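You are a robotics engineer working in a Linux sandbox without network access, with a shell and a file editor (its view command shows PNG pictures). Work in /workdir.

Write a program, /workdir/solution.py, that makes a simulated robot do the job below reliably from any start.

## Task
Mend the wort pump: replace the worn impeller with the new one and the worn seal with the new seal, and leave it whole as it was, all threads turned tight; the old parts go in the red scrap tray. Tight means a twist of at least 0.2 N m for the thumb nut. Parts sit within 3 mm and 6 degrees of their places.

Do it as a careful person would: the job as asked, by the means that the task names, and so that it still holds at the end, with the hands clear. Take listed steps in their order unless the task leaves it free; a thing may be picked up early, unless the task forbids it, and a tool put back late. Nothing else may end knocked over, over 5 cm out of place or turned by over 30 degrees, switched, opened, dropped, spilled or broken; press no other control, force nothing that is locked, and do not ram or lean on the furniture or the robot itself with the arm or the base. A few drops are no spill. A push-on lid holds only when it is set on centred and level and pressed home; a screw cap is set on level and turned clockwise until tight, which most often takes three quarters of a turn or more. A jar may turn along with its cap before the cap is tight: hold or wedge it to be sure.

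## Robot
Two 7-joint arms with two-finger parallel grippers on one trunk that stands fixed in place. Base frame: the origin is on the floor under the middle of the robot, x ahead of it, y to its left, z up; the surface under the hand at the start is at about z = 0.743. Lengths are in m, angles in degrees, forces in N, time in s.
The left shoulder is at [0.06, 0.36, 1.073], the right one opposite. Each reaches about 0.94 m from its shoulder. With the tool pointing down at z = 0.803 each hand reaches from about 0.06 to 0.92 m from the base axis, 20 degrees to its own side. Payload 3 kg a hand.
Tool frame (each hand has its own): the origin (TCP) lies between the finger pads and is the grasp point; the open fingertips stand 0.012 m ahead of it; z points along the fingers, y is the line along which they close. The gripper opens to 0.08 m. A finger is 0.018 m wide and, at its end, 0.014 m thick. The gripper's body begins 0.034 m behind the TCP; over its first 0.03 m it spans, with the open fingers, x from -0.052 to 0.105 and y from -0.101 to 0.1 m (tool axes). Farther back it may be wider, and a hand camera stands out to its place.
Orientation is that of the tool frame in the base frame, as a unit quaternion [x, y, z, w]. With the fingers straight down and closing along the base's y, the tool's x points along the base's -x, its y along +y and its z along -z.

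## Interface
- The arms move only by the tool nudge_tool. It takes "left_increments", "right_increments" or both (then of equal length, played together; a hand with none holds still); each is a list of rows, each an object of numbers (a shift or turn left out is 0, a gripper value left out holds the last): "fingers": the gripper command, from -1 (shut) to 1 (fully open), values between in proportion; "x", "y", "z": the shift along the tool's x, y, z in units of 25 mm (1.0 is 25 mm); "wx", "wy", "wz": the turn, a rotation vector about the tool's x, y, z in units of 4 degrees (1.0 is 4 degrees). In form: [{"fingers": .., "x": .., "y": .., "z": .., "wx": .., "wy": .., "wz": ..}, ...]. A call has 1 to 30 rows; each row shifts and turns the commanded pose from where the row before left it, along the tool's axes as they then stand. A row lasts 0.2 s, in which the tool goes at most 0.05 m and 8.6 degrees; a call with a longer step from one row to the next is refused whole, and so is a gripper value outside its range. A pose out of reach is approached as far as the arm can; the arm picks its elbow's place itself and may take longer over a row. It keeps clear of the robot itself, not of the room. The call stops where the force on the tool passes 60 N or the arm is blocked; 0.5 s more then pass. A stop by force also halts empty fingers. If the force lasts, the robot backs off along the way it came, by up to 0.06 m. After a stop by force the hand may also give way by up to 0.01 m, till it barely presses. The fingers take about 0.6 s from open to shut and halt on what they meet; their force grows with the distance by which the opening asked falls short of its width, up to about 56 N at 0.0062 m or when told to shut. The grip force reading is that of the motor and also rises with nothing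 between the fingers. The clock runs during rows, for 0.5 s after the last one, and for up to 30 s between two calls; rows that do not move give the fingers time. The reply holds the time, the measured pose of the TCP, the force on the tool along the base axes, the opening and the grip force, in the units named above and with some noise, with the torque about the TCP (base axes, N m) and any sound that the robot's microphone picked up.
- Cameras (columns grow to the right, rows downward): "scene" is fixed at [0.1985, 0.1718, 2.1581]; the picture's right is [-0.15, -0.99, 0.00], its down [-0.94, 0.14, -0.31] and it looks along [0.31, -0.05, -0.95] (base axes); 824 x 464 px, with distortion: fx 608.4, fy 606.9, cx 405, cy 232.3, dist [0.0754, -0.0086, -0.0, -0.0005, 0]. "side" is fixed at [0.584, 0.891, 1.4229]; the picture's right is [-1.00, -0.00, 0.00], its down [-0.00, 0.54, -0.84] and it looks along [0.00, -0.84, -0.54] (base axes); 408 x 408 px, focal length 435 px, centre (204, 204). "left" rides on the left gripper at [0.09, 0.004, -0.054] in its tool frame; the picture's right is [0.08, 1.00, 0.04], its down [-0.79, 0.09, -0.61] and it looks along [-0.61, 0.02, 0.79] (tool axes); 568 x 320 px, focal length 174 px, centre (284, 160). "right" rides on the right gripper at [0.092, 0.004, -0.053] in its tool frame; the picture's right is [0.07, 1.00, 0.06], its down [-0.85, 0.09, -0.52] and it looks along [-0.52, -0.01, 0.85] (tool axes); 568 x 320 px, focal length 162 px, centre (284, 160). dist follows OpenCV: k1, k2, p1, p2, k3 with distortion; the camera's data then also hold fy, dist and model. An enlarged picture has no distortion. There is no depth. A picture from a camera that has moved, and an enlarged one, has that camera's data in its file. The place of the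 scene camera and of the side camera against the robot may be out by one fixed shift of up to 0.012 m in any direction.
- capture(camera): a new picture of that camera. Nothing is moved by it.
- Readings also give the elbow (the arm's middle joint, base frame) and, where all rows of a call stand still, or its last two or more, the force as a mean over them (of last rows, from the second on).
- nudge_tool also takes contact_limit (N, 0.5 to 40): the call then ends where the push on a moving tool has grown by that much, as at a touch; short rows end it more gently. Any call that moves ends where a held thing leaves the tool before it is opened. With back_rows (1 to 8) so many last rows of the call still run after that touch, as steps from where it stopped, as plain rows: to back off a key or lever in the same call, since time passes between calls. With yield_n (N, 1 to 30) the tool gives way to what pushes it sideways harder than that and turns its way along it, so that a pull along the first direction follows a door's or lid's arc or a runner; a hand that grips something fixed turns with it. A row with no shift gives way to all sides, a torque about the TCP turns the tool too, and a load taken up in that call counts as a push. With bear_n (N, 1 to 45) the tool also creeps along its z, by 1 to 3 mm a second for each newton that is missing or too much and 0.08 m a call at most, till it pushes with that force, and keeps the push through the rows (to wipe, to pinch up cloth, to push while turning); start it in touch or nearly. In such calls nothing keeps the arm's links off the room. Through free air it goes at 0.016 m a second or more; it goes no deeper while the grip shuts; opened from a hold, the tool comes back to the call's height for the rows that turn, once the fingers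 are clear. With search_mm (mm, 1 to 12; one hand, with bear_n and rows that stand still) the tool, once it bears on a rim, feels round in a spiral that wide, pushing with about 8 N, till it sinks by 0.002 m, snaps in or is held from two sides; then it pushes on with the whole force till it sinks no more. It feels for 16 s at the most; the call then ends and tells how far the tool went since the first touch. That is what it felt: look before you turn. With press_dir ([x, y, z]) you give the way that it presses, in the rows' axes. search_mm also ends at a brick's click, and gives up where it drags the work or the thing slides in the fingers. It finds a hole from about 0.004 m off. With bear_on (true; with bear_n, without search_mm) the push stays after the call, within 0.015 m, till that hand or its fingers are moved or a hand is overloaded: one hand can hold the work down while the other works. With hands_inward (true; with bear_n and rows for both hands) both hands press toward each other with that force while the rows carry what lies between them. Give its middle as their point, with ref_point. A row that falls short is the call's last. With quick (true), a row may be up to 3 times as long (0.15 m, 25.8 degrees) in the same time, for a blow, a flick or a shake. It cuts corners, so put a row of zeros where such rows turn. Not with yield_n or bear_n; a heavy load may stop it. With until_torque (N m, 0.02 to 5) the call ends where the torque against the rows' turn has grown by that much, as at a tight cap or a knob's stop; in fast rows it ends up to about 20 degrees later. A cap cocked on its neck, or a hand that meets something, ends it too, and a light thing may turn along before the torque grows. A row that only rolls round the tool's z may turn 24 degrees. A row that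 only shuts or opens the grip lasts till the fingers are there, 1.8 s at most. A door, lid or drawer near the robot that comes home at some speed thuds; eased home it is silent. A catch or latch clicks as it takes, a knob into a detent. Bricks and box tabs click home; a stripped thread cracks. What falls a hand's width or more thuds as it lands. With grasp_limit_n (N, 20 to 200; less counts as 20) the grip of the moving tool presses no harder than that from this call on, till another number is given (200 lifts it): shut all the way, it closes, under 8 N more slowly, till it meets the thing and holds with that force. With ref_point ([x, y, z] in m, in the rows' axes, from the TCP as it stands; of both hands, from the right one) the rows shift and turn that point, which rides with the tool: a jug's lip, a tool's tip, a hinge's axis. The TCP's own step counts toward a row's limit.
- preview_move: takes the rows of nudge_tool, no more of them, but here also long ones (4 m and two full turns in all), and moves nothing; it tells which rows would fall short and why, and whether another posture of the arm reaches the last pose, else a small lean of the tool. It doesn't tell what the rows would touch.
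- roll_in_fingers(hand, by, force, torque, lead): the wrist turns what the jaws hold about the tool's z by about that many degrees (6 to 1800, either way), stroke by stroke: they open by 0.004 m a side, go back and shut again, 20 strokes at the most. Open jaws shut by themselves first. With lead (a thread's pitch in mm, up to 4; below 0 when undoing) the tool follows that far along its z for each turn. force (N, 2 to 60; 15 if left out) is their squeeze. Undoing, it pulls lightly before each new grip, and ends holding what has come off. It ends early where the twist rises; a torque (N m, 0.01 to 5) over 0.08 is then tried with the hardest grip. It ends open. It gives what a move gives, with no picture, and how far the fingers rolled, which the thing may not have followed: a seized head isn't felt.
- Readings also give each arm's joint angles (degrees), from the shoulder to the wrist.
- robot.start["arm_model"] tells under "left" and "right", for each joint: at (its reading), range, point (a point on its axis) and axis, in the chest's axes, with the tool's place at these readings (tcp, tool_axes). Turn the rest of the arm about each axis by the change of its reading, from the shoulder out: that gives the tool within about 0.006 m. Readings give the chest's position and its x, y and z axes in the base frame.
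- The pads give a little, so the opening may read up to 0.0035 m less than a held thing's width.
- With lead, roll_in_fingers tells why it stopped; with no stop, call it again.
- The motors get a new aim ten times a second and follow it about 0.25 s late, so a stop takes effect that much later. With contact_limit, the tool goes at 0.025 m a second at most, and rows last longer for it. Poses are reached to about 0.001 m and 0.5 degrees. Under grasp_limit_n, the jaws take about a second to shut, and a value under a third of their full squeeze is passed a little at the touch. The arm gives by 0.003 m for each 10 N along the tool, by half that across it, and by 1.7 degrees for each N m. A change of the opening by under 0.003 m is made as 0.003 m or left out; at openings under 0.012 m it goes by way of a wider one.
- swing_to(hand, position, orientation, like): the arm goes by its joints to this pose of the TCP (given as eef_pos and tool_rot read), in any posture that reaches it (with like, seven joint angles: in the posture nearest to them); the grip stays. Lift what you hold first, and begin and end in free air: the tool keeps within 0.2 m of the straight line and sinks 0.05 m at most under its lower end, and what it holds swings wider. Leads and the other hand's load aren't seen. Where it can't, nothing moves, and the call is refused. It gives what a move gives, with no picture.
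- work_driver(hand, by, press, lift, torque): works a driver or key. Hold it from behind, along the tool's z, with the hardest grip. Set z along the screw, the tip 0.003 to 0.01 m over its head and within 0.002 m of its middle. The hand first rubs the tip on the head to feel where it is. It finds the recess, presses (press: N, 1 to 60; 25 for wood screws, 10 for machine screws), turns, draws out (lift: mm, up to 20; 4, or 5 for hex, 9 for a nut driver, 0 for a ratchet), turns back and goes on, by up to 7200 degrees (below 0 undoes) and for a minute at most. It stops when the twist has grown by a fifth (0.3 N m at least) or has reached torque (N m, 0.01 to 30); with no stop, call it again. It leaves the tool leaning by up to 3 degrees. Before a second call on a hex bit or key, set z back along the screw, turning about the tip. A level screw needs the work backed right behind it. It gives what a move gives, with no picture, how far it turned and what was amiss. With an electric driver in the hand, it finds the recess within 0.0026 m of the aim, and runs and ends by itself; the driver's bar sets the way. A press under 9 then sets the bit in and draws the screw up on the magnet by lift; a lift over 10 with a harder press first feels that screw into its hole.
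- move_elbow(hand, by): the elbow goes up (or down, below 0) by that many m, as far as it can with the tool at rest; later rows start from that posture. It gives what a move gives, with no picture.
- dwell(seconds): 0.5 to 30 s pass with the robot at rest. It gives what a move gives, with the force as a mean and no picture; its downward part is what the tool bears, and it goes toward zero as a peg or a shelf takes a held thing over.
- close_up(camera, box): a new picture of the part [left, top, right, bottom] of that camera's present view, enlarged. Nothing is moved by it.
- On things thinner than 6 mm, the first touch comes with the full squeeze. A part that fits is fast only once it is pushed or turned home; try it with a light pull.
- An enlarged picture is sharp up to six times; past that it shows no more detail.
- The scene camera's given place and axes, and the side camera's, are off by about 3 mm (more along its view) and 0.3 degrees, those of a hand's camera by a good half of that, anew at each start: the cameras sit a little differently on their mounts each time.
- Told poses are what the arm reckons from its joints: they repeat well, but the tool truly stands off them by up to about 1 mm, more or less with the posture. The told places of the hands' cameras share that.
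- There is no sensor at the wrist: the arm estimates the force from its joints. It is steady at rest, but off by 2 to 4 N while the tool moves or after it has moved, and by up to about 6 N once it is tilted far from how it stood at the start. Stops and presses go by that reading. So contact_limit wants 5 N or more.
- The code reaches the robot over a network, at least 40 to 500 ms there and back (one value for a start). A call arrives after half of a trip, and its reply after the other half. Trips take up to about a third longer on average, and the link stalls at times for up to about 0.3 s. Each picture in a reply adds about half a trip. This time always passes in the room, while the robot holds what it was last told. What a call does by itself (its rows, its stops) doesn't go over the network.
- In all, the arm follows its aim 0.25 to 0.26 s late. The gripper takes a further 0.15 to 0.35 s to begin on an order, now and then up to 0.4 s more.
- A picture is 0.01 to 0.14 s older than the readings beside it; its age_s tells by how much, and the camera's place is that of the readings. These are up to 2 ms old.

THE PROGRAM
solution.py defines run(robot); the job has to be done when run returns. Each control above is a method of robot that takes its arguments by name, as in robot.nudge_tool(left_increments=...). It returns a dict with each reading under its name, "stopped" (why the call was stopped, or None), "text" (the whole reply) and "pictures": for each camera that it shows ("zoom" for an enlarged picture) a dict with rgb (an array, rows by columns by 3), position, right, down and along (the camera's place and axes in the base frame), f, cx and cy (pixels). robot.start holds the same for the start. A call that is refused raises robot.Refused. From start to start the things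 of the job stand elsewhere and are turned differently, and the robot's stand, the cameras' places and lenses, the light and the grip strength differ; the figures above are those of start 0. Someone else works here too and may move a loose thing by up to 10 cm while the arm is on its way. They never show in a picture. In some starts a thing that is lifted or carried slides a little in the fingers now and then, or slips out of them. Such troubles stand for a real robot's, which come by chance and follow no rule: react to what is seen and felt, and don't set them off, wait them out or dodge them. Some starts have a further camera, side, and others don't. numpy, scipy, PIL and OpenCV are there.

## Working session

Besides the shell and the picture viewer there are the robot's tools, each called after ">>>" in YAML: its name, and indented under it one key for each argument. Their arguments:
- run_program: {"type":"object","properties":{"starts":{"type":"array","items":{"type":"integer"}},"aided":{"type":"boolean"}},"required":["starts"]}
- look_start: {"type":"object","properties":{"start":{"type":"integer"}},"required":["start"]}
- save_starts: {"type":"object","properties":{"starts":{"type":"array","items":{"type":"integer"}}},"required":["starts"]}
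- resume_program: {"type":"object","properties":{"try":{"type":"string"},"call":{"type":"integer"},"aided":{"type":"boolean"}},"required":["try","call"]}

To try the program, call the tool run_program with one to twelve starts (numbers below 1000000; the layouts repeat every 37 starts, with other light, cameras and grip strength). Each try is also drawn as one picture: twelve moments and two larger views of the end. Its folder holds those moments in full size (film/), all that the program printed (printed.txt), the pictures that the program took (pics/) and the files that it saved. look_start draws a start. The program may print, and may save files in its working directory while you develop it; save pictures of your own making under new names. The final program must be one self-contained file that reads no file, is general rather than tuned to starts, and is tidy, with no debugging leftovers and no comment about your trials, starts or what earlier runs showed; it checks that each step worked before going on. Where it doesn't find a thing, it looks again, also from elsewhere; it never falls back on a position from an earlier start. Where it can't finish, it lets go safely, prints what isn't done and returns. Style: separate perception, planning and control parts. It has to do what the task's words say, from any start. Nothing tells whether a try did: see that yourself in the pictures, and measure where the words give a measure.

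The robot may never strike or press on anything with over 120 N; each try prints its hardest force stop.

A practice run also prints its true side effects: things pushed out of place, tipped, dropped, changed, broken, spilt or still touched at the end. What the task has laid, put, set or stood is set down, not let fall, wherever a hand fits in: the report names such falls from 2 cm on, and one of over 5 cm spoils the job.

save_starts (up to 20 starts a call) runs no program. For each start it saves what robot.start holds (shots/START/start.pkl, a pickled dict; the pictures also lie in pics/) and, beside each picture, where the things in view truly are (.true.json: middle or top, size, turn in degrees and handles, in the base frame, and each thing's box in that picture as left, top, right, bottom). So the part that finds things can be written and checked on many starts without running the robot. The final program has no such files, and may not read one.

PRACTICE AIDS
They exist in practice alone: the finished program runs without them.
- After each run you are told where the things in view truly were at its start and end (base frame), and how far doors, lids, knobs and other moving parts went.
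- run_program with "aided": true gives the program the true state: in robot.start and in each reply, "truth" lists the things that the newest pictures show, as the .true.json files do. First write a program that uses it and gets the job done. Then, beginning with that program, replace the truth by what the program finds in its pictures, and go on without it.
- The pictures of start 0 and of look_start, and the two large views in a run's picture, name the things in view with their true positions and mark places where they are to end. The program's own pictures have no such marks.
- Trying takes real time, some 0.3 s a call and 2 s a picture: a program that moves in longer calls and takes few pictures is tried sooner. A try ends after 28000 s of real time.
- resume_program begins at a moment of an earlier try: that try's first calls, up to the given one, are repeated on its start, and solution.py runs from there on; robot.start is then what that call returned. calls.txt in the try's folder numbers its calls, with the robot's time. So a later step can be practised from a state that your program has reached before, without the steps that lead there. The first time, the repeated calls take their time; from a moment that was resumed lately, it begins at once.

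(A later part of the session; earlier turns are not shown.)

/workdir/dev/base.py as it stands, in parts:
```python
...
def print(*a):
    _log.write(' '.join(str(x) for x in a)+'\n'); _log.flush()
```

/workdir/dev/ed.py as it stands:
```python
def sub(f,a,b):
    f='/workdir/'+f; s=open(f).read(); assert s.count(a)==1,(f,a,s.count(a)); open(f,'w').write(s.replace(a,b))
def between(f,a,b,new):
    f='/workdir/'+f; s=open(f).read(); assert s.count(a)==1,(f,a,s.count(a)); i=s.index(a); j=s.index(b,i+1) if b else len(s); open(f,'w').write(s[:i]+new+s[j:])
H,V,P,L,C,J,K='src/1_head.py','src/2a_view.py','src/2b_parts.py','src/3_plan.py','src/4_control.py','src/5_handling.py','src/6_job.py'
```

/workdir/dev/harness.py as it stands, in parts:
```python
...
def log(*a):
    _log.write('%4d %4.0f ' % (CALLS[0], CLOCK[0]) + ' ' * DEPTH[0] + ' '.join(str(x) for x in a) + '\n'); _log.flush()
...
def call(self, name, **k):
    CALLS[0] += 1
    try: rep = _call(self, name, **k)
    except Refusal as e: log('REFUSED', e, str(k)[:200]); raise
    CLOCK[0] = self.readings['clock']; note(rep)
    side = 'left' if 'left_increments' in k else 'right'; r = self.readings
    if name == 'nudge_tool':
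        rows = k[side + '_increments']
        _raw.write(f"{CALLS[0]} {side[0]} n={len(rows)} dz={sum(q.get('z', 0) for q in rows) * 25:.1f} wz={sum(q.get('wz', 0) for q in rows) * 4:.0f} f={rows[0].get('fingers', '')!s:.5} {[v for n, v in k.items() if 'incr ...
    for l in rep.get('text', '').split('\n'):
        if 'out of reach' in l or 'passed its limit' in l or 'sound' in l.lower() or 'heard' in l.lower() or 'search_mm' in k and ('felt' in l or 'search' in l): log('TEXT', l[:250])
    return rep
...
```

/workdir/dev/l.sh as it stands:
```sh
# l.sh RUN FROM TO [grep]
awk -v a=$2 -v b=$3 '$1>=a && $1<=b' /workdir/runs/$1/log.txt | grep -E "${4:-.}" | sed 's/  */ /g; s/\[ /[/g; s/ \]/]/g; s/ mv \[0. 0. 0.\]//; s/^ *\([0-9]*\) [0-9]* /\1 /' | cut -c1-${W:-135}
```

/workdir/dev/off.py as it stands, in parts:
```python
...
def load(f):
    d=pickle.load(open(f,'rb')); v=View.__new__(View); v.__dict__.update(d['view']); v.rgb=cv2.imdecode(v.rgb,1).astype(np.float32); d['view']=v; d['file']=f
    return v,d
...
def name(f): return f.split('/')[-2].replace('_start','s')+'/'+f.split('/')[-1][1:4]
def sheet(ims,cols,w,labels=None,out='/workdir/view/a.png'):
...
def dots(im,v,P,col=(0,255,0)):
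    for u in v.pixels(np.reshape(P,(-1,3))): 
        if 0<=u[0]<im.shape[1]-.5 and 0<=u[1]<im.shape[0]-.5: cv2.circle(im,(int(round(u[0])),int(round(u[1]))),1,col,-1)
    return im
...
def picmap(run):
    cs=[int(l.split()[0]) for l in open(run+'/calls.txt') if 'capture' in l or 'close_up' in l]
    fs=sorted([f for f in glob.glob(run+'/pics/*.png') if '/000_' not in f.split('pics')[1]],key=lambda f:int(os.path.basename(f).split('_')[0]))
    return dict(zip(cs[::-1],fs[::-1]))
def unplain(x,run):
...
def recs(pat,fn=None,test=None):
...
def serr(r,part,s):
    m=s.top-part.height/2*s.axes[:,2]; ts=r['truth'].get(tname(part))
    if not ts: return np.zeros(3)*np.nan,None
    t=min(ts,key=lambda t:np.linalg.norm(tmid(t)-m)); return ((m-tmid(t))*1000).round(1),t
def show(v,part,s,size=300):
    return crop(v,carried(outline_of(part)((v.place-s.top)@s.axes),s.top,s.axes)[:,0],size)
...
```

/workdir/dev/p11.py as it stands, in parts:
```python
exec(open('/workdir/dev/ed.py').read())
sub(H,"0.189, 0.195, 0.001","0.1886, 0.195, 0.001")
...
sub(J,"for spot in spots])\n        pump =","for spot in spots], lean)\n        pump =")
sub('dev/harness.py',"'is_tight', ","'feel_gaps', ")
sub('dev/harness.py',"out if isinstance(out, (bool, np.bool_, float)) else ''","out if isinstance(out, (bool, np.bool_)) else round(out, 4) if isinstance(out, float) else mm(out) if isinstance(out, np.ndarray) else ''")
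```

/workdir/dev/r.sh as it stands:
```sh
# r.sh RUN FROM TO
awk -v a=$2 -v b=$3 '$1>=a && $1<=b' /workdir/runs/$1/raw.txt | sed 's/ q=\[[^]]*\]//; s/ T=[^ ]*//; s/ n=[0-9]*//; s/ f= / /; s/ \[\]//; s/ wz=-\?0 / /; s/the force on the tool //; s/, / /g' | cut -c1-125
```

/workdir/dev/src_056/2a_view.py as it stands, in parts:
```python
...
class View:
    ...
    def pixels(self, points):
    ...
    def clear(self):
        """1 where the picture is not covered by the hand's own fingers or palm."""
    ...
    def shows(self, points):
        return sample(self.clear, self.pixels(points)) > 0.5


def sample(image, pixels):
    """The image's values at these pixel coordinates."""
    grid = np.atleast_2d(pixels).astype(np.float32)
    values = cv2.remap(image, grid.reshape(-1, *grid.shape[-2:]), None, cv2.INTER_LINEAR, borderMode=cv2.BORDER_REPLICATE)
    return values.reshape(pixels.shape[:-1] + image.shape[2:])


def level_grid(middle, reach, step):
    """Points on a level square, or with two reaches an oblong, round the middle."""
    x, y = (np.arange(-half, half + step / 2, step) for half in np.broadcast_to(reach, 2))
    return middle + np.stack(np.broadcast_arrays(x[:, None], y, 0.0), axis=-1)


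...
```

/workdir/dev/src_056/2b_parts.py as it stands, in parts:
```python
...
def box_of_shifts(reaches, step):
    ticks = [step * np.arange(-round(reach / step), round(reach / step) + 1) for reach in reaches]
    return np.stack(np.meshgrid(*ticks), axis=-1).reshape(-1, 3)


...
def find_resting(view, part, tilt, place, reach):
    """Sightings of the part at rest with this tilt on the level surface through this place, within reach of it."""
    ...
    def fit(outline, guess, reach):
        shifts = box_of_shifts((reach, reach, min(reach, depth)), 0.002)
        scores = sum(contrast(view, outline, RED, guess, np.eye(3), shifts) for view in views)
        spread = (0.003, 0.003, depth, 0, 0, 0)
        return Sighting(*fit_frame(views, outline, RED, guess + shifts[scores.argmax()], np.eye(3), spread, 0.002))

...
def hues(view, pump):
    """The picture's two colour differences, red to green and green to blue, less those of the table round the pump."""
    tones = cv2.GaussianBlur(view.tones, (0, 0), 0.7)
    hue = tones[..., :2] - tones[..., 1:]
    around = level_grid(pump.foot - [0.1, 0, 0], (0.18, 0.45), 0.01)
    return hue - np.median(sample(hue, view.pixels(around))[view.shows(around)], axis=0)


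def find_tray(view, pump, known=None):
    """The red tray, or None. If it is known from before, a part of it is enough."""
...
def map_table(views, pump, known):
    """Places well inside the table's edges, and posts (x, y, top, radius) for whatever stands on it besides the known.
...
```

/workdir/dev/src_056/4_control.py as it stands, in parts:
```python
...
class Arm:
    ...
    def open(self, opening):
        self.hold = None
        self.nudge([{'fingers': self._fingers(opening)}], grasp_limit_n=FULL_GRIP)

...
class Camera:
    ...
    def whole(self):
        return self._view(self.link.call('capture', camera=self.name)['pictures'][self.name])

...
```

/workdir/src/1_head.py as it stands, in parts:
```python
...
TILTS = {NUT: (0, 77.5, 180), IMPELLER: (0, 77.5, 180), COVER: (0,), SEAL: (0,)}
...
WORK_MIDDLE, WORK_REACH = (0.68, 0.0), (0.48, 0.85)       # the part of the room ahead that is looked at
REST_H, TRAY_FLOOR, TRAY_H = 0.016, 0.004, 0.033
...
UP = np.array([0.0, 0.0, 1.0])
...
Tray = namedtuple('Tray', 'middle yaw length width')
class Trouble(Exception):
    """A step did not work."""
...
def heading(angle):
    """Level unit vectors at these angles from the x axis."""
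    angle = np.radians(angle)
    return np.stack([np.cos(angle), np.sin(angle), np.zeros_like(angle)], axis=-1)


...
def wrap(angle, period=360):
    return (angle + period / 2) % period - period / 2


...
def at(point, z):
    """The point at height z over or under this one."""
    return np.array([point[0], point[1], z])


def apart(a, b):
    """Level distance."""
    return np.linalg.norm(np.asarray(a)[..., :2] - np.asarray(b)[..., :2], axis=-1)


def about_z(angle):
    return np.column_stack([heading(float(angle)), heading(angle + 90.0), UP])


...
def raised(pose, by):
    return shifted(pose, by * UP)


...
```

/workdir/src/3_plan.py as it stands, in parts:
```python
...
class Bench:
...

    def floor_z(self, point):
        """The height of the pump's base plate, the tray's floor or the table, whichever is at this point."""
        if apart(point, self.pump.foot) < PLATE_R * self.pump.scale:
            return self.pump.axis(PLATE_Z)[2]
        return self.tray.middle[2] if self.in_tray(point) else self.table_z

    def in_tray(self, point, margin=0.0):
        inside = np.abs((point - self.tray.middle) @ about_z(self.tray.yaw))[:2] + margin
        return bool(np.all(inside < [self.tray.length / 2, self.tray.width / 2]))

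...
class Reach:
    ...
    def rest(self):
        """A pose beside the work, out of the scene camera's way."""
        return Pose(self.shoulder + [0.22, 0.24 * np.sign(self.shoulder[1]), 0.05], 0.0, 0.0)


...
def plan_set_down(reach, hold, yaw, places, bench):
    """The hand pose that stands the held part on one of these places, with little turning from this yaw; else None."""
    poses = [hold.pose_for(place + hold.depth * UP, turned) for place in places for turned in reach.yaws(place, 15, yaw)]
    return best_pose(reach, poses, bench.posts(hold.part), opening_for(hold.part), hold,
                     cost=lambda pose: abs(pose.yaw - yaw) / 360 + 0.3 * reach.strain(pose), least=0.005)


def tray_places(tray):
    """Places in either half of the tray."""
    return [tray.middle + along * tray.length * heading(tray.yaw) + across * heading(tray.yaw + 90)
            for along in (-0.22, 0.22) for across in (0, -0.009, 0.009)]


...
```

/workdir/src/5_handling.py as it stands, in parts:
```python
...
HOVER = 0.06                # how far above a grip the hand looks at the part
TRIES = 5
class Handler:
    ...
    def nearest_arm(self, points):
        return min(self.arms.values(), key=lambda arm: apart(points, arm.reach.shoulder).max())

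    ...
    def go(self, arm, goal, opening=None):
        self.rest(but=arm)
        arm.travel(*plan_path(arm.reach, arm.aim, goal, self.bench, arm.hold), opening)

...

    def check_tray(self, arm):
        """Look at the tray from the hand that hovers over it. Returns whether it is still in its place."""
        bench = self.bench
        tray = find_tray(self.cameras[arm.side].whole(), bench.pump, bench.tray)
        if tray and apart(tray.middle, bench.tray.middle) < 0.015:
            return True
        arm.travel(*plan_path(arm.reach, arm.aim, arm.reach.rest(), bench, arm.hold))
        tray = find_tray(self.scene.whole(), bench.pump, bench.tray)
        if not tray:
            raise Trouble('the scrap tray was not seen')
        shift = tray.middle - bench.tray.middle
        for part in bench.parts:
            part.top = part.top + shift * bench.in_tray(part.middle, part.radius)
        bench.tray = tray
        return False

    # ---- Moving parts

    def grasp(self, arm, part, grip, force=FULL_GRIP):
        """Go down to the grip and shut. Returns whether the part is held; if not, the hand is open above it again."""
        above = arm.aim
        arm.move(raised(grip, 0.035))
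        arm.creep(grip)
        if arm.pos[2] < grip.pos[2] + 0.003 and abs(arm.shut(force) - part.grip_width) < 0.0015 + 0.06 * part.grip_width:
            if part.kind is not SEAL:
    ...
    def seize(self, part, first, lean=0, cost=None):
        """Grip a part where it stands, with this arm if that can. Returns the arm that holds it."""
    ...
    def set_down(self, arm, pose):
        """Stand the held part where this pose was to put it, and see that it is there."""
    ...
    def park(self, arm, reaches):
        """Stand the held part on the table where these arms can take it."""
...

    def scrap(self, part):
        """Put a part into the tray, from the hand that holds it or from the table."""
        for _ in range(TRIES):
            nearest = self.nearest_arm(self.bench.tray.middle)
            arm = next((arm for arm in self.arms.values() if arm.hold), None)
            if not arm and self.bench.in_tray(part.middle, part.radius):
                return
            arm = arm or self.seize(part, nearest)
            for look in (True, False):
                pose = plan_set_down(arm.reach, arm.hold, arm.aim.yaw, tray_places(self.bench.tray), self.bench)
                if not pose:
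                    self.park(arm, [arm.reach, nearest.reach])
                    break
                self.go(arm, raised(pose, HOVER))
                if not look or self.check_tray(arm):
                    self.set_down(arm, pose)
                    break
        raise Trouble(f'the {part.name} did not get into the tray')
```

```bash
cd /workdir && python3 - <<'E'
exec(open('dev/ed.py').read())
sub('dev/harness.py',"except Refusal as e: log('REFUSED', e, str(k)[:200]); raise","except Refusal as e: CALLS[0] -= 1; log('REFUSED', str(e)[:120], str(k)[:100]); raise")
E
W=150 sh dev/l.sh 051_start1 560 700 | head -24; W=150 sh dev/l.sh 051_start25 200 230;  W=150 sh dev/l.sh 051_start25 580 630; grep -n "SLID\|MOVED\|TROUBLE" runs/051_start7/log.txt | cut -c1-150 | head
```

```text
563 search nut 2 [0.397 0.178 0.757] tilt 0/180 ERR [-2.2 -2.4 0.3] sup 1.00
566 sight False l y-53 l0 w41.9 nut 2 [0.397 0.178 0.757] tilt 0/180 ERR [-2.2 -2.4 0.3] sup 0.29
570 search nut 2 [0.397 0.178 0.757] tilt 0/180 ERR [-2.1 -2.4 0.3] sup 1.00
573 sight False l y-54 l0 w41.9 nut 2 [0.397 0.178 0.757] tilt 0/180 ERR [-2.1 -2.4 0.3] sup 0.25
577 search nut 2 [0.398 0.179 0.757] tilt 180/180 ERR [-0.8 -0.9 0.3] sup 0.94
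580 sight True l y-60 l0 w41.9 nut 2 [0.399 0.181 0.757] tilt 180/180 ERR [-0.4 0.5 0.3] mv [0.4 1.4 0.] sup 0.84
584 gauge l y-60 l0 w23.8 nut 2 [0.399 0.181 0.757] tilt 180/180 ERR [-0.1 0.7 0.3] sup 0.78
584 grasp True l y-60 l0 w23.8 nut 2 [0.399 0.181 0.757] tilt 180/180 ERR [-0.1 0.7 0.3] 
584 TROUBLE no room to put the nut 2 down
208 gauge l y85 l0 w27.4 nut 3 [0.667 0.236 0.972] tilt 0/0 ERR [-0.1 0.2 -0.8] sup 0.97
209 !MOVED thumb nut [0.62 0.08 0.772] -> [0.615 0.145 0.81] 95.0 -64.0 129
209 TEXT heard: thud
209 TROUBLE the nut 3 slipped out of the fingers
210 !MOVED thumb nut [0.62 0.08 0.772] -> [0.538 0.029 0.762] 95.0 -93.0 77
214 sight False l y85 l0 w79.9 nut 3 [0.667 0.236 0.935] tilt 0/0 ERR [47. 156.2 163.4] sup 0.27
216 sight False l y-5 l0 w79.9 nut 3 [0.667 0.236 0.935] tilt 0/0 ERR [47. 156.2 163.4] sup 0.26
218 sight False l y-95 l0 w79.9 nut 3 [0.667 0.236 0.935] tilt 0/0 ERR [47. 156.2 163.4] sup 0.22
220 sight False l y-185 l0 w79.9 nut 3 [0.667 0.236 0.935] tilt 0/0 ERR [47. 156.2 163.4] sup 0.21
230 search nut 3 [0.539 0.028 0.762] tilt 77/77 ERR [1. -0.6 0.1] sup 0.89
230 ===== take nut 3 off
230 ===== take the cover off
580 wind_down False nut 2 [0.765 0.25 0.931] tilt 0/0 ERR [-0.6 -0.9 -0.4] 
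580 ===== put nut 3 on
584 sight True l y-96 l20 w45.6 nut 3 [0.537 0.028 0.762] tilt 78/77 ERR [-0.6 -0.9 0.1] mv [-1.4 -0.4 0.] sup 0.89
588 gauge l y-97 l20 w27.9 nut 3 [0.536 0.028 0.762] tilt 78/78 ERR [-0.7 -1.8 0.1] sup 0.93
588 grasp True l y-97 l20 w27.9 nut 3 [0.536 0.028 0.762] tilt 78/78 ERR [-0.7 -1.8 0.1] 
590 !SLID thumb nut [-10.3 0.4 12.1] [-10.9 0.3 12.8] tilt 78 1
591 gauge l y-97 l-58 w27.7 nut 3 [0.618 0.081 0.83] tilt 3/1 ERR [-1.8 0.4 -1.9] mv [-0.3 0.8 -1.] sup 0.98
592 !MOVED thumb nut [0.62 0.081 0.832] -> [0.616 0.045 0.77] -104.0 -123.0 59
592 TROUBLE the nut 3 slipped out of the fingers
593 !MOVED thumb nut [0.616 0.045 0.77] -> [0.616 0.044 0.762] -123.0 -147.0 77
599 search nut 3 [0.617 0.044 0.762] tilt 77/77 ERR [0.8 -0.4 0.1] sup 0.91
599 ===== put nut 3 on
602 sight True l y-96 l-52 w46.1 nut 3 [0.616 0.044 0.762] tilt 77/77 ERR [-0.3 -0.4 0.1] mv [-0.9 0.1 0.] sup 0.75
606 gauge l y-96 l-52 w27.3 nut 3 [0.617 0.044 0.762] tilt 77/79 ERR [-0.2 -0.5 0.1] sup 0.90
606 grasp True l y-96 l-52 w27.3 nut 3 [0.617 0.044 0.762] tilt 77/79 ERR [-0.2 -0.5 0.1] 
608 !SLID thumb nut [6.1 0.3 18.3] [4.8 1.1 19.4] tilt 79 2
609 gauge l y-66 l25 w27.3 nut 3 [0.62 0.083 0.833] tilt 5/1 ERR [-2.2 3.7 2.3] mv [-1.5 4.4 1.3] sup 0.91
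616 sight True l y-66 l20 w45.4 nut 3 [0.622 0.077 0.772] tilt 0/0 ERR [-0.4 -1. -0.5] mv [0.7 -3.1 0.] sup 1.00
618 sight True l y-74 l0 w45.4 nut 3 [0.622 0.077 0.772] tilt 0/0 ERR [-0.5 -1. -0.5] mv [-0. -0. 0.] sup 0.97
622 gauge l y-72 l0 w27.4 nut 3 [0.622 0.077 0.772] tilt 0/0 ERR [0.2 -0.8 -0.5] sup 1.00
622 grasp True l y-72 l0 w27.4 nut 3 [0.622 0.077 0.772] tilt 0/0 ERR [0.2 -0.8 -0.5] 
626 gauge l y85 l0 w27.4 nut 3 [0.667 0.236 0.996] tilt 0/1 ERR [-0.1 -0.2 -0.2] sup 0.97
628 enter l y85 l0 w27.4 nut 3 [0.667 0.237 0.936] tilt 0/0 ERR [-0. 0.1 -0.5] 
42: 295  541  !MOVED worn seal [0.671 0.324 0.888] -> [0.681 0.305 0.893] -75.0 -84.0 19
46: 304  560 !SLID worn seal [ -1.  -29.3   7.2] [ -1.  -27.1   8.2] tilt 12 0
47: 308  569  !SLID worn seal [ -1.  -27.1   8.2] [ -0.4 -27.7   8.5] tilt 0 12
49: 311  574 !SLID worn seal [ -0.4 -27.7   8.5] [ -1.  -26.7   7.8] tilt 12 0
56: 330  605 !MOVED new impeller [0.693 0.467 1.124] -> [0.348 0.467 0.78 ] -141.0 -128.0 91
57: 330  605 !MOVED pump cover [0.4264 0.5301 0.781 ] -> [0.4204 0.5348 0.781 ] -75.0 -66.0 0
59: 330  605 TROUBLE the new impeller slipped out of the fingers
60: 331  606 !MOVED new impeller [0.348 0.467 0.78 ] -> [0.188 0.429 0.058] -128.0 116.0 31
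62: 332  608 !MOVED new impeller [0.188 0.429 0.058] -> [-0.476  0.268  0.029] 116.0 84.0 180
69: 469 1803 TROUBLE the left hand was stopped on its way: out of reach
```

```bash
cd /workdir && sh dev/r.sh 051_start25 205 210; sh dev/r.sh 051_start25 587 593; sed -n '207,209p;590,592p' runs/051_start25/calls.txt; grep -h "SLID\|slipped" runs/0[34]*/log.txt | grep -v seal | cut -c1-130 | tail -12; grep -l "slipped" runs/*/log.txt | tr '\n' ' '
```

```text
205 l dz=-4.0 p=[0.6673 0.2364 0.9597] F=[-1.5 -3.1 -2.2] w=0.0274 
206 l dz=-8.0 p=[0.6672 0.2363 0.9679] F=[1.0 -0.9 -1.5] w=0.0274 
207 l dz=-25.0 p=[0.6669 0.2362 0.992] F=[-0.4 -0.3 -2.5] w=0.0274 
209 l dz=-140.5 p=[0.6672 0.2361 1.118] F=[0.0 0.4 0.8] w=0.0  the held thing left the tool; the commanded pose is now the 
210 l dz=0.0 p=[0.6672 0.236 1.1181] F=[0.1 1.0 1.1] w=0.0 
587 l dz=0.0 f=-1.0 [200] p=[0.5382 0.0437 0.7699] F=[-1.5 -0.8 -2.3] w=0.0279 
589 l dz=-73.4 p=[0.5381 0.0433 0.8481] F=[-1.8 -1.9 -1.3] w=0.0279 
590 l dz=9.9 p=[0.6191 0.0762 0.8481] F=[1.1 2.1 -1.9] w=0.0277 
592 l dz=14.5 p=[0.6196 0.0749 0.8237] F=[1.3 -2.0 -1.1] w=0.0179  the held thing left the tool; the commanded pose is now th
593 l dz=0.0 p=[0.6195 0.075 0.8238] F=[1.4 -1.8 -1.3] w=0.0 
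207 429.0 s nudge_tool
208 429.4 s close_up
209 431.5 s nudge_tool
590 1285.0 s nudge_tool
591 1285.4 s close_up
592 1287.0 s nudge_tool
  66  127 TROUBLE the nut 1 slipped out of the fingers
 233  425 !SLID thumb nut [ 2.   0.1 19.2] [ 0.9 -7.4 32.5] tilt 0 0
 233  425 TROUBLE the nut 3 slipped out of the fingers
 316  521 !SLID worn impeller [ 0.5 -0.1 20. ] [ 1.3  0.1 44.7] tilt 0 0
 316  521 TROUBLE the worn impeller slipped out of the fingers
 809 1510  !SLID thumb nut [ 0.  -0.5 17.7] [-0.8  0.1 20.6] tilt 0 0
 547  935 !SLID thumb nut [ 1.5 -0.6 18.9] [-0.3  0.7 19. ] tilt 0 0
  78  140 !SLID thumb nut [ 0.1 -0.1 17.4] [ 0.3  0.4 20.6] tilt 0 0
  86  159 !SLID thumb nut [ 1.6 -0.3 17.2] [ 1.4 -0.1 21.5] tilt 1 1
 328  607 !SLID new impeller [-2.2  1.2 19.7] [-1.3 -1.7 19.8] tilt 0 0
 538  920 !SLID thumb nut [-0.1 -0.5 18. ] [ 2.   0.6 18. ] tilt 1 0
 589 1026 TROUBLE the nut 2 slipped out of the fingers
runs/033_start1/log.txt runs/033_start2/log.txt runs/033_start3/log.txt runs/039_start7/log.txt runs/040_start1/log.txt runs/040_start7/log.txt runs/051_start25/log.txt runs/051_start7/log.txt 
```

```bash
cd /workdir && cat > /tmp/a.py <<'E'
exec(open('/workdir/dev/off.py').read())
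ims=[];lab=[];o=[]
for r in recs('0[345]*',['find_tray'],lambda r:len(r['args'])==3 and r['args'][0][1]['cam']!='scene'):
    v,pump,known=r['args']; t=r['truth']['scrap tray'][0]; out=find_tray(v,pump,known)
    e=apart(out.middle,t['top'])*1000 if out else -1
    o.append('%s %.0f(%.0f)'%(r['id'],e,apart(known.middle,t['top'])*1000))
    if not 0<=e<12: ims.append(dots(v.rgb*(0.5+0.5*v.clear[...,None]),v,known.middle+box_of_shifts((known.length/2,known.width/2,0),0.01)@about_z(known.yaw).T)); lab.append(o[-1])
print('; '.join(o))
sheet(ims[:6],2,480,lab)
E
python3 /tmp/a.py
```

```text
039s0/274 2(1); 039s0/326 -1(1); 039s1/278 2(1); 039s1/308 2(1); 040s14/420 1(4); 040s14/594 -1(4); 040s16/289 4(0); 040s16/320 -1(0); 040s23/275 6(3); 040s23/331 -1(3); 040s7/272 7(4); 040s7/303 -1(4); 051s1/282 4(1); 051s1/388 -1(1); 051s23/262 1(3); 051s23/331 4(3); 051s25/263 2(1); 051s25/344 -1(1); 051s7/274 4(3); 051s7/306 -1(3)
```

View /workdir/view/a.png

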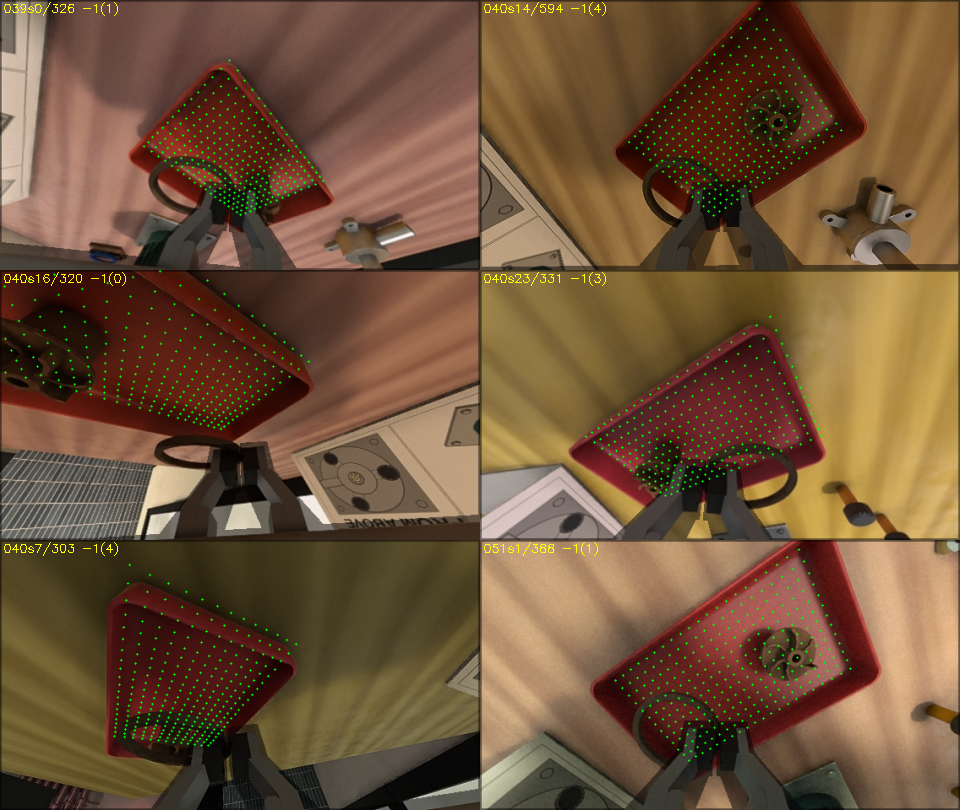

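```bash
cd /workdir && cat > dev/p12.py <<'E'
exec(open('/workdir/dev/ed.py').read())
between(P,"def find_tray(view, pump, known=None):","def map_table(",'''def red_columns(view, pump, grid):
    """For points on the table: how red the picture is both there and at the height of the tray's rim, and if it shows them."""
    redness, shown = hues(view, pump)[..., 0], view.shows(grid) & view.shows(grid + TRAY_H * UP)
    return shown * np.minimum(*(sample(redness, view.pixels(grid + z * UP)) for z in (0.003, TRAY_H))), shown


def find_tray(view, pump, step=0.003):
    """The red tray, or None."""
    grid = level_grid(at(WORK_MIDDLE, pump.foot[2]), WORK_REACH, step)
    redness, _ = red_columns(view, pump, grid)
    level = ndimage.minimum_filter(redness, 12).max()
    blobs, count = ndimage.label(ndimage.binary_opening(redness > max(0.55 * level, 0.15), np.ones((3, 3))))
    if not count:
        return None
    red = blobs == np.bincount(blobs[blobs > 0]).argmax()
    middle, sides, yaw = cv2.minAreaRect(grid[red][:, :2].astype(np.float32))
    if not (0.08 < min(sides) and max(sides) < 0.25 and red.sum() * step ** 2 > 0.8 * sides[0] * sides[1]):
        return None
    return Tray(at(middle, pump.foot[2] + TRAY_FLOOR), yaw + 90 * (sides[1] > sides[0]), max(sides), min(sides))


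def find_tray_again(view, pump, tray, step=0.003):
    """The tray near its known place, or None. It may be partly hidden."""
    grid, patch = level_grid(at(tray.middle, pump.foot[2]), 0.24, step), level_grid(np.zeros(3), 0.15, step)
    redness, shown = red_columns(view, pump, grid)
    votes, fits = (np.clip(redness / 0.15 - 0.8, -0.5, 1) * shown).astype(np.float32), []
    for yaw in tray.yaw + np.arange(-90, 90, 3):
        beyond = (np.abs(patch @ about_z(yaw))[..., :2] - [tray.length / 2, tray.width / 2]).max(axis=-1)
        shape = np.where(beyond < 0, 1, -1 * (beyond < 0.02)) / (beyond < 0).sum()
        scores = cv2.filter2D(votes, -1, shape, borderType=cv2.BORDER_CONSTANT)
        scores -= 0.3 * apart(grid, tray.middle) + 0.001 * abs(yaw - tray.yaw)
        fits.append((scores.max(), yaw, grid.reshape(-1, 3)[scores.argmax()]))
    score, yaw, middle = max(fits, key=lambda fit: fit[0])
    global SCORE; SCORE = score
    return tray._replace(middle=middle + TRAY_FLOOR * UP, yaw=yaw) if score > 0.35 else None


''')
E
python3 dev/p12.py; cat > /tmp/a.py <<'E'
exec(open('/workdir/dev/off.py').read())
o=[]; rng=np.random.default_rng(0)
for r in recs('0[345]*',['find_tray'],lambda r:len(r['args'])==3):
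    v,pump,known=r['args']; t=r['truth']['scrap tray'][0]; s=r['id']+v.cam[0]
    for k in (known,known._replace(middle=known.middle+0.09*heading(rng.uniform(0,360)),yaw=known.yaw+20)):
        out=find_tray_again(v,pump,k); s+=' %.0f/%.0f/%.2f'%(apart(out.middle,t['top'])*1000 if out else -1,wrap(out.yaw-known.yaw,180) if out else 0,SCORE)
    o.append(s)
print('; '.join(o))
E
python3 /tmp/a.py
```

```text
Traceback (most recent call last):
  File "/tmp/a.py", line 3, in <module>
    for r in recs('0[345]*',['find_tray'],lambda r:len(r['args'])==3):
             ~~~~^^^^^^^^^^^^^^^^^^^^^^^^^^^^^^^^^^^^^^^^^^^^^^^^^^^^
  File "<string>", line 72, in recs
  File "<string>", line 61, in unplain
  File "<string>", line 61, in <genexpr>
  File "<string>", line 54, in unplain
KeyError: 392
```

```bash
cd /workdir && sed -i "s/lambda r:len(r\['args'\])==3)/lambda r:len(r['args'])==3 and r['call'] in picmap(r['run']))/" /tmp/a.py && python3 /tmp/a.py
```

```text
039s0/274l 2/0/0.66 2/2/0.62; 039s0/326r 3/0/0.76 4/2/0.71; 039s0/330s 4/0/1.10 4/2/1.05; 039s1/278l 1/0/0.92 2/-1/0.86; 039s1/308l 1/0/0.79 3/-1/0.72; 040s14/420r 3/0/0.80 1/-1/0.75; 040s14/594r 3/0/0.82 1/-1/0.80; 040s14/598s 4/0/1.12 5/-1/1.07; 040s16/289l 0/0/0.85 3/-1/0.80; 040s16/320l -1/0/0.00 -1/0/0.01; 040s16/324s 0/0/1.12 2/-1/1.07; 040s23/275r 0/0/0.99 2/-1/0.94; 040s23/331r 4/0/0.79 6/2/0.75; 040s23/335s 3/0/1.16 2/2/1.11; 040s7/272l 4/0/0.99 5/-1/0.94; 040s7/303l 4/0/0.62 6/-1/0.59; 040s7/307s 4/0/1.13 5/-1/1.08; 051s1/282l 5/0/0.78 4/-1/0.72; 051s1/388l 5/0/0.77 2/-1/0.72; 051s23/262r 4/0/0.91 5/2/0.86; 051s23/331r 3/0/0.75 2/2/0.70; 051s25/263l 6/3/0.79 5/2/0.75; 051s25/344l 4/0/0.55 4/2/0.51; 051s25/348s 1/0/1.10 1/2/1.05; 051s7/274l 5/-3/0.94 4/-1/0.90; 051s7/306l 5/3/0.84 4/2/0.81; 051s7/310s 3/0/1.13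 2/-1/1.08
```

```bash
cd /workdir && cat > dev/p13.py <<'E'
exec(open('/workdir/dev/ed.py').read())
sub(P,"np.clip(redness / 0.15 - 0.8, -0.5, 1)","np.clip((redness - np.median(redness[shown])) / 0.15 - 0.8, -0.5, 1)")
between(J,"    def check_tray(self, arm):","    # ---- Moving parts",'''    def check_tray(self, arm):
        """Look at the tray from the hand that holds a part over it. Returns whether it is seen in its place."""
        bench = self.bench
        tray = find_tray_again(self.cameras[arm.side].whole(), bench.pump, bench.tray)
        if tray and apart(tray.middle, bench.tray.middle) < 0.012 and abs(tray.yaw - bench.tray.yaw) < 8:
            return True
        if not tray:
            self.park(arm, [arm.reach])
            self.rest()
            tray = find_tray_again(self.scene.whole(), bench.pump, bench.tray)
        if not tray:
            raise Trouble('the scrap tray was not seen')
        bench.move_tray(tray)
        return False

''')
sub(L,"    def floor_z(self, point):",'''    def move_tray(self, tray):
        """What lies in the tray goes along with it."""
        turn = about_z(tray.yaw - self.tray.yaw)
        for part in self.parts:
            if self.in_tray(part.middle) and part.foot[2] < self.table_z + TRAY_H:
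                part.top, part.axes = tray.middle + turn @ (part.top - self.tray.middle), turn @ part.axes
        self.tray = tray

    def floor_z(self, point):''')
between(J,"    def scrap(self, part):",None,'''    def scrap(self, part):
        """Put a part into the tray, from the hand that holds it or from the table."""
        for _ in range(2 * TRIES):
            nearest = self.nearest_arm(self.bench.tray.middle)
            arm = next((arm for arm in self.arms.values() if arm.hold), None)
            if not arm and self.bench.in_tray(part.middle, part.radius):
                return
            arm = arm or self.seize(part, nearest)
            pose = plan_set_down(arm.reach, arm.hold, arm.aim.yaw, tray_places(self.bench.tray), self.bench)
            if not pose:
                self.park(arm, [arm.reach, nearest.reach])
                continue
            self.go(arm, raised(pose, HOVER))
            if self.check_tray(arm):
                self.set_down(arm, pose)
        raise Trouble(f'the {part.name} did not get into the tray')


''')
E
python3 dev/p13.py; python3 /tmp/a.py | tr ';' '\n' | grep "s16\|s25"; python3 - <<'E'
exec(open('/workdir/dev/ed.py').read())
sub(P,"    global SCORE; SCORE = score\n","")
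E
W=170 sh dev/l.sh 051_start1 290 390 | sed 's/worn seal//' | head -34
```

```text
 040s16/289l 0/0/0.86 3/-1/0.82
 040s16/320l 4/0/0.66 3/2/0.63
 040s16/324s 0/0/1.12 2/-1/1.07
 051s25/263l 6/0/0.81 5/2/0.78
 051s25/344l 3/0/0.83 6/2/0.78
 051s25/348s 1/0/1.10 1/2/1.05
291 sight True l y-35 l0 w55.4 worn impeller [0.572 -0.064 0.762] tilt 0/0 ERR [-0.5 -0.1 0.3] dy 2.0 mv [0.3 0.3 0.] sup 0.95
291 ===== scrap the 
301 lift_seal  [0.638 0.165 0.865] tilt 0/0 ERR [0. 0.6 0.2] (stale) 
303 !MOVED  [0.638 0.164 0.865] -> [0.64 0.159 0.87] -92.0 -94.0 21
303 sight True l y20 l0 w79.6  [0.639 0.159 0.871] tilt 21/21 ERR [-0.7 -0.2 0.5] mv [1.4 -6.6 5.1] sup 0.80
307 shove_seal  [0.639 0.159 0.871] tilt 21/20 ERR [-4.7 9.8 0.5] 
310 sight True l y-78 l0 w79.9  [0.641 0.153 0.874] tilt 18/20 ERR [-2.7 4.4 3.9] mv [2.1 -5.3 3.5] sup 0.66
314 shove_seal  [0.641 0.153 0.874] tilt 18/20 ERR [-2.7 4.4 3.9] 
317 sight True l y-74 l0 w79.7  [0.642 0.156 0.875] tilt 14/20 ERR [-2.3 7.4 5.3] mv [0.5 3.2 1.5] sup 0.57
321 shove_seal  [0.642 0.156 0.875] tilt 14/20 ERR [-3.3 8.4 5.3] 
324 sight True l y-65 l0 w79.9  [0.64 0.157 0.877] tilt 15/20 ERR [-4.6 9.2 6.8] mv [-1.4 0.8 1.5] sup 0.57
331 grasp False l y-48 l0 w20.0  [0.64 0.157 0.877] tilt 15/21 ERR [1.4 0.2 6.8] 
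333 sight True l y-48 l0 w79.7  [0.639 0.158 0.87] tilt 20/21 ERR [-0.1 0.6 0.3] mv [-1.5 0.2 -6.6] sup 0.72
337 shove_seal  [0.639 0.158 0.87] tilt 20/20 ERR [-5.1 9.6 0.3] 
340 sight True l y-82 l0 w79.6  [0.644 0.155 0.874] tilt 17/20 ERR [0.2 6.6 4.5] mv [5.4 -2.8 4.2] sup 0.57
344 shove_seal  [0.644 0.155 0.874] tilt 17/20 ERR [0.2 6.6 4.5] 
347 sight True l y-58 l0 w79.9  [0.64 0.156 0.876] tilt 15/20 ERR [-3.9 7.5 5.9] mv [-4.2 1. 1.5] sup 0.58
354 grasp False l y-57 l0 w20.0  [0.64 0.156 0.876] tilt 15/21 ERR [9.1 -4.5 5.9] 
356 sight True l y-57 l0 w79.7  [0.631 0.16 0.87] tilt 21/21 ERR [-0. 0.3 0.2] mv [-10. 4.9 -5.8] sup 0.86
360 shove_seal  [0.631 0.16 0.87] tilt 21/20 ERR [9. 2.3 0.2] 
363 sight True l y-149 l0 w79.7  [0.638 0.163 0.872] tilt 16/20 ERR [15.8 5.3 1.5] mv [7.9 3.9 1.4] sup 0.54
369 lift_seal  [0.638 0.163 0.872] tilt 16/20 ERR [15.8 4.3 1.5] 
372 sight True l y20 l0 w79.9  [0.622 0.159 0.869] tilt 23/20 ERR [-0.5 -0. -0.7] mv [-17.5 -5.2 -2.3] sup 0.87
372 TROUBLE the  does not come off
375 ===== scrap the 
377 sight True l y20 l0 w79.9  [0.622 0.159 0.869] tilt 23/20 ERR [-0.3 -0.2 -0.7] mv [0.2 -0.2 -0.1] sup 0.84
383 gauge l y-21 l0 w4.7  [0.622 0.158 0.871] tilt 17/17 ERR [-0. 0.1 -0.7] mv [0.4 -0.4 2.2] sup 0.91
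383 grasp True l y-21 l0 w4.7  [0.622 0.158 0.871] tilt 17/17 ERR [-0. 0.1 -0.7] 
386 !SLID  [-1.2 -24.6 12.9] [-0.7 -24.7 12.8] tilt 17 8
390 REFUSED swing_to was refused: it found no way there; nothing moved {'hand': 'left', 'position': [0.2799, 0.6001, 1.123], 'orientation': [0.0, 1.0, 0.0, 0.0], 'like': 
```

```bash
cd /workdir && cat > /tmp/a.py <<'E'
exec(open('/workdir/dev/off.py').read())
ims=[];lab=[]
for r in recs('051_start1',['find_ring'],lambda r:r['call'] in (310,317,333,363)):
    v,part,top,floors=r['args']; t=r['truth']['worn seal'][0]
    print(r['id'],[(serr(r,part,s)[0].tolist(),round(s.support,2)) for s in r['out']])
    ims.append(show(v,part,r['out'][0])); lab.append(r['id'])
sheet(ims,4,260,lab)
E
python3 /tmp/a.py; cat > /tmp/b.py <<'E'
exec(open('/workdir/dev/off.py').read())
import collections
D=collections.defaultdict(list)
for run in sorted(glob.glob('/workdir/runs/0[45]*')):
    try: h=open(run+'/rec.pkl','rb')
    except: continue
    while True:
        try: r=pickle.load(h)
        except EOFError: break
        if r['fn']!='find_ring': continue
        part=unplain(r['args'][1],run); s=unplain(r['out'],run)[0]
        if not part.fitted or part.name not in r['fresh']: continue
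        e,t=serr(r,part,s); D[part.name].append((s.support,np.linalg.norm(e)))
for n,d in D.items():
    d=np.array(d); print(n)
    for lo,hi in ((0,.5),(.5,.6),(.6,.68),(.68,.75),(.75,1.1)):
        e=d[(d[:,0]>=lo)&(d[:,0]<hi),1]; print(' ',lo,hi,len(e),'bad',(e>3).sum())
E
python3 /tmp/b.py
```

```text
051s1/310 [([-2.7, 4.4, 3.9], np.float64(0.66)), ([-2.4, 8.3, 5.7], np.float64(0.58)), ([-1.9, -0.9, -5.9], np.float64(0.56)), ([-2.0, -1.0, -6.0], np.float64(0.54))]
051s1/317 [([-2.3, 7.4, 5.3], np.float64(0.57)), ([-2.7, 7.6, 5.7], np.float64(0.56)), ([1.2, 0.8, -4.5], np.float64(0.52)), ([-1.0, -10.0, -8.4], np.float64(0.43))]
051s1/333 [([-0.1, 0.6, 0.3], np.float64(0.72)), ([-0.0, 0.6, 0.3], np.float64(0.72)), ([-2.5, 3.2, 2.6], np.float64(0.48)), ([0.5, 0.1, -0.6], np.float64(0.42))]
051s1/363 [([15.8, 5.3, 1.5], np.float64(0.54)), ([-5.1, -2.7, -3.6], np.float64(0.5)), ([3.0, 1.1, -2.6], np.float64(0.42)), ([3.2, 2.0, -1.6], np.float64(0.39))]Traceback (most recent call last):
  File "/tmp/b.py", line 11, in <module>
    part=unplain(r['args'][1],run); s=unplain(r['out'],run)[0]
  File "<string>", line 59, in unplain
  File "<string>", line 60, in unplain
  File "<string>", line 57, in unplain
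TypeError: Kind.__new__() missing 1 required positional argument: 'grip_depth'
```

View /workdir/view/a.png

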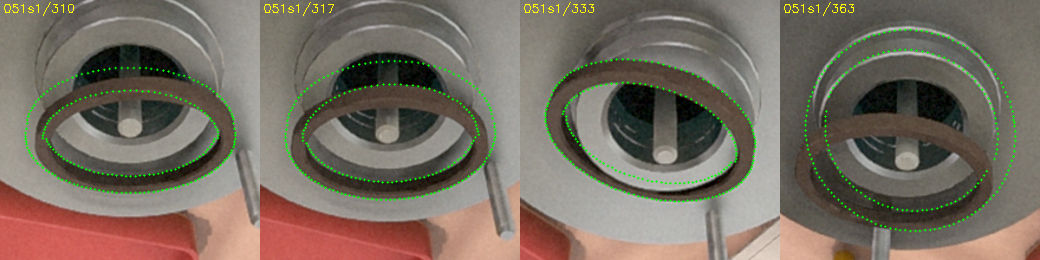

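```bash
cd /workdir && sed -i "s#0\[45\]\*#0[45][0-9]_*#; s#^        part=unplain#        if run<'/workdir/runs/040' or len(r['args'][1][1]['kind'][1])<5: continue\n        part=unplain#" /tmp/b.py && python3 /tmp/b.py
```

```text
worn seal
  0 0.5 4 bad 3
  0.5 0.6 9 bad 9
  0.6 0.68 4 bad 4
  0.68 0.75 2 bad 0
  0.75 1.1 4 bad 0
new seal
  0 0.5 0 bad 0
  0.5 0.6 3 bad 0
  0.6 0.68 1 bad 0
  0.68 0.75 3 bad 0
  0.75 1.1 2 bad 0
```

```bash
cd /workdir && awk '$1>=463 && $1<=470' runs/051_start7/raw.txt | cut -c1-200; grep -n "TEXT\|TROUBLE\|REFUS" runs/051_start7/log.txt | tail -12 | cut -c1-260; cat > /tmp/a.py <<'E'
exec(open('/workdir/dev/off.py').read())
for r in recs('051_start*',['find_resting'],lambda r:r['args'][0][1]['cam']!='scene' and r['args'][4]<0.03 and 'cover' not in r['name'] and r['call'] in picmap(r['run']) and r['call']<(392 if r['run'].endswith('t1') else 999)):
    v,part,tilt,place,reach=r['args']
    if part.fitted: continue
    t0=time.time(); S=[find_resting(v,part,t,place,reach)[0].support for t in TILTS[part.kind]]
    print(r['id'],part.name[:5],tilt,' '.join('%.2f'%s for s in S),end='; ')
print(time.time()-t0)
E
python3 /tmp/a.py
```

```text
464 r n=2 dz=-0.1 wz=-0 f=1.0 [] p=[0.8064, -0.322, 0.9761] F=[-0.5, -0.8, 0.5] T=0.12 w=0.0799 q=[   2   42    2 -132] 
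467 r n=2 dz=-0.5 wz=0 f= [] p=[0.2804, -0.6002, 1.1237] F=[-1.6, -2.4, -2.7] T=0.14 w=0.0799 q=[-47 -43   0 -47] 
469 l n=16 dz=146.8 wz=-0 f=1.0 [] p=[0.2083, 0.4126, 1.0519] F=[0.4, 1.5, 0.0] T=0.05 w=0.0799 q=[-62 -99  29 -59] 
470 l n=1 dz=0.0 wz=0 f= [] p=[0.2083, 0.4127, 1.0517] F=[-0.9, 1.1, -0.6] T=0.11 w=0.0799 q=[-62 -98  29 -58] 
58: 330  605 TEXT heard: thud, thud, thud, thud
59: 330  605 TROUBLE the new impeller slipped out of the fingers
61: 331  606 TEXT heard: thud
67: 468 1801  REFUSED swing_to was refused: it found no way there; nothing moved {'hand': 'left', 'position': [0.13171952016943433, 0.2162333950731135, 0.9756], 'orientation': [0.0, 1.0, 0.0, 0.0], 'like': [63.519111353362845, -92.05426068742031, 0.0, 188.7335
68: 469 1803  TEXT left hand out of reach, approached as far as the arm can: row 8 (row 8: joint 2, 4 at its end (1 is at the shoulder); short by 0.02 m and 0.0 degrees)
69: 469 1803 TROUBLE the left hand was stopped on its way: out of reach
70: 553 2295  REFUSED swing_to was refused: it found no way there; nothing moved {'hand': 'left', 'position': [0.13171952016943433, 0.2162333950731135, 0.9756], 'orientation': [0.0, 1.0, 0.0, 0.0], 'like': [63.519111353362845, -92.05426068742031, 0.0, 188.7335
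71: 554 2298  TEXT left hand out of reach, approached as far as the arm can: row 8 (row 8: joint 2, 4 at its end (1 is at the shoulder); short by 0.02 m and 0.0 degrees)
79:1027 5174 TROUBLE the new impeller was not found
051s1/104 nut 1 0 1.00 0.42 0.35; 051s1/176 nut 2 0 1.00 0.30 0.29; 051s1/248 nut 3 0 1.00 0.33 0.35; 051s1/291 worn  0 0.95 0.38 0.33; 051s23/90 nut 1 0 0.99 0.32 0.24; 051s23/155 nut 2 0 1.00 0.27 0.22; 051s23/206 nut 3 0 1.00 0.25 0.23; 051s23/247 worn  0 0.83 0.33 0.28; 051s23/253 worn  0 0.93 0.29 0.23; 051s23/271 worn  0 0.92 0.34 0.21; 051s23/345 new i 0 0.86 0.27 0.21; 051s23/434 nut 1 0 0.95 0.26 0.21; 051s23/481 nut 2 0 0.97 0.28 0.25; 051s23/528 nut 3 0 1.00 0.28 0.20; 051s25/89 nut 1 0 0.97 0.25 0.15; 051s25/147 nut 2 0 0.98 0.26 0.18; 051s25/214 nut 3 0 0.27 0.29 0.21; 051s25/216 nut 3 0 0.26 0.38 0.21; 051s25/218 nut 3 0 0.22 0.45 0.14; 051s25/220 nut 3 0 0.21 0.42 0.21; 051s25/272 worn  0 0.80 0.31 0.27; 051s25/362 new i 0 0.81 0.25 0.17; 051s25/377 new i 0 0.82 0.21 0.19; 051s25/379 new i 0 0.88 0.26 0.15; 051s25/478 nut 1 0 0.95 0.19 0.20; 051s25/531 nut 2 0 0.95 0.24 0.20; 051s25/584 nut 3 77.5 0.15 0.89 0.23; 051s25/602 nut 3 77.5 0.45 0.75 0.35; 051s25/616 nut 3 0 1.00 0.38 0.20; 051s25/618 nut 3 0 0.97 0.30 0.17; 051s7/96 nut 1 0 0.95 0.23 0.15; 051s7/168 nut 2 0 1.00 0.22 0.21; 051s7/240 nut 3 0 0.96 0.23 0.21; 051s7/283 worn  0 0.90 0.39 0.25; 051s7/324 new i 0 0.90 0.26 0.20; 0.8548240661621094
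```

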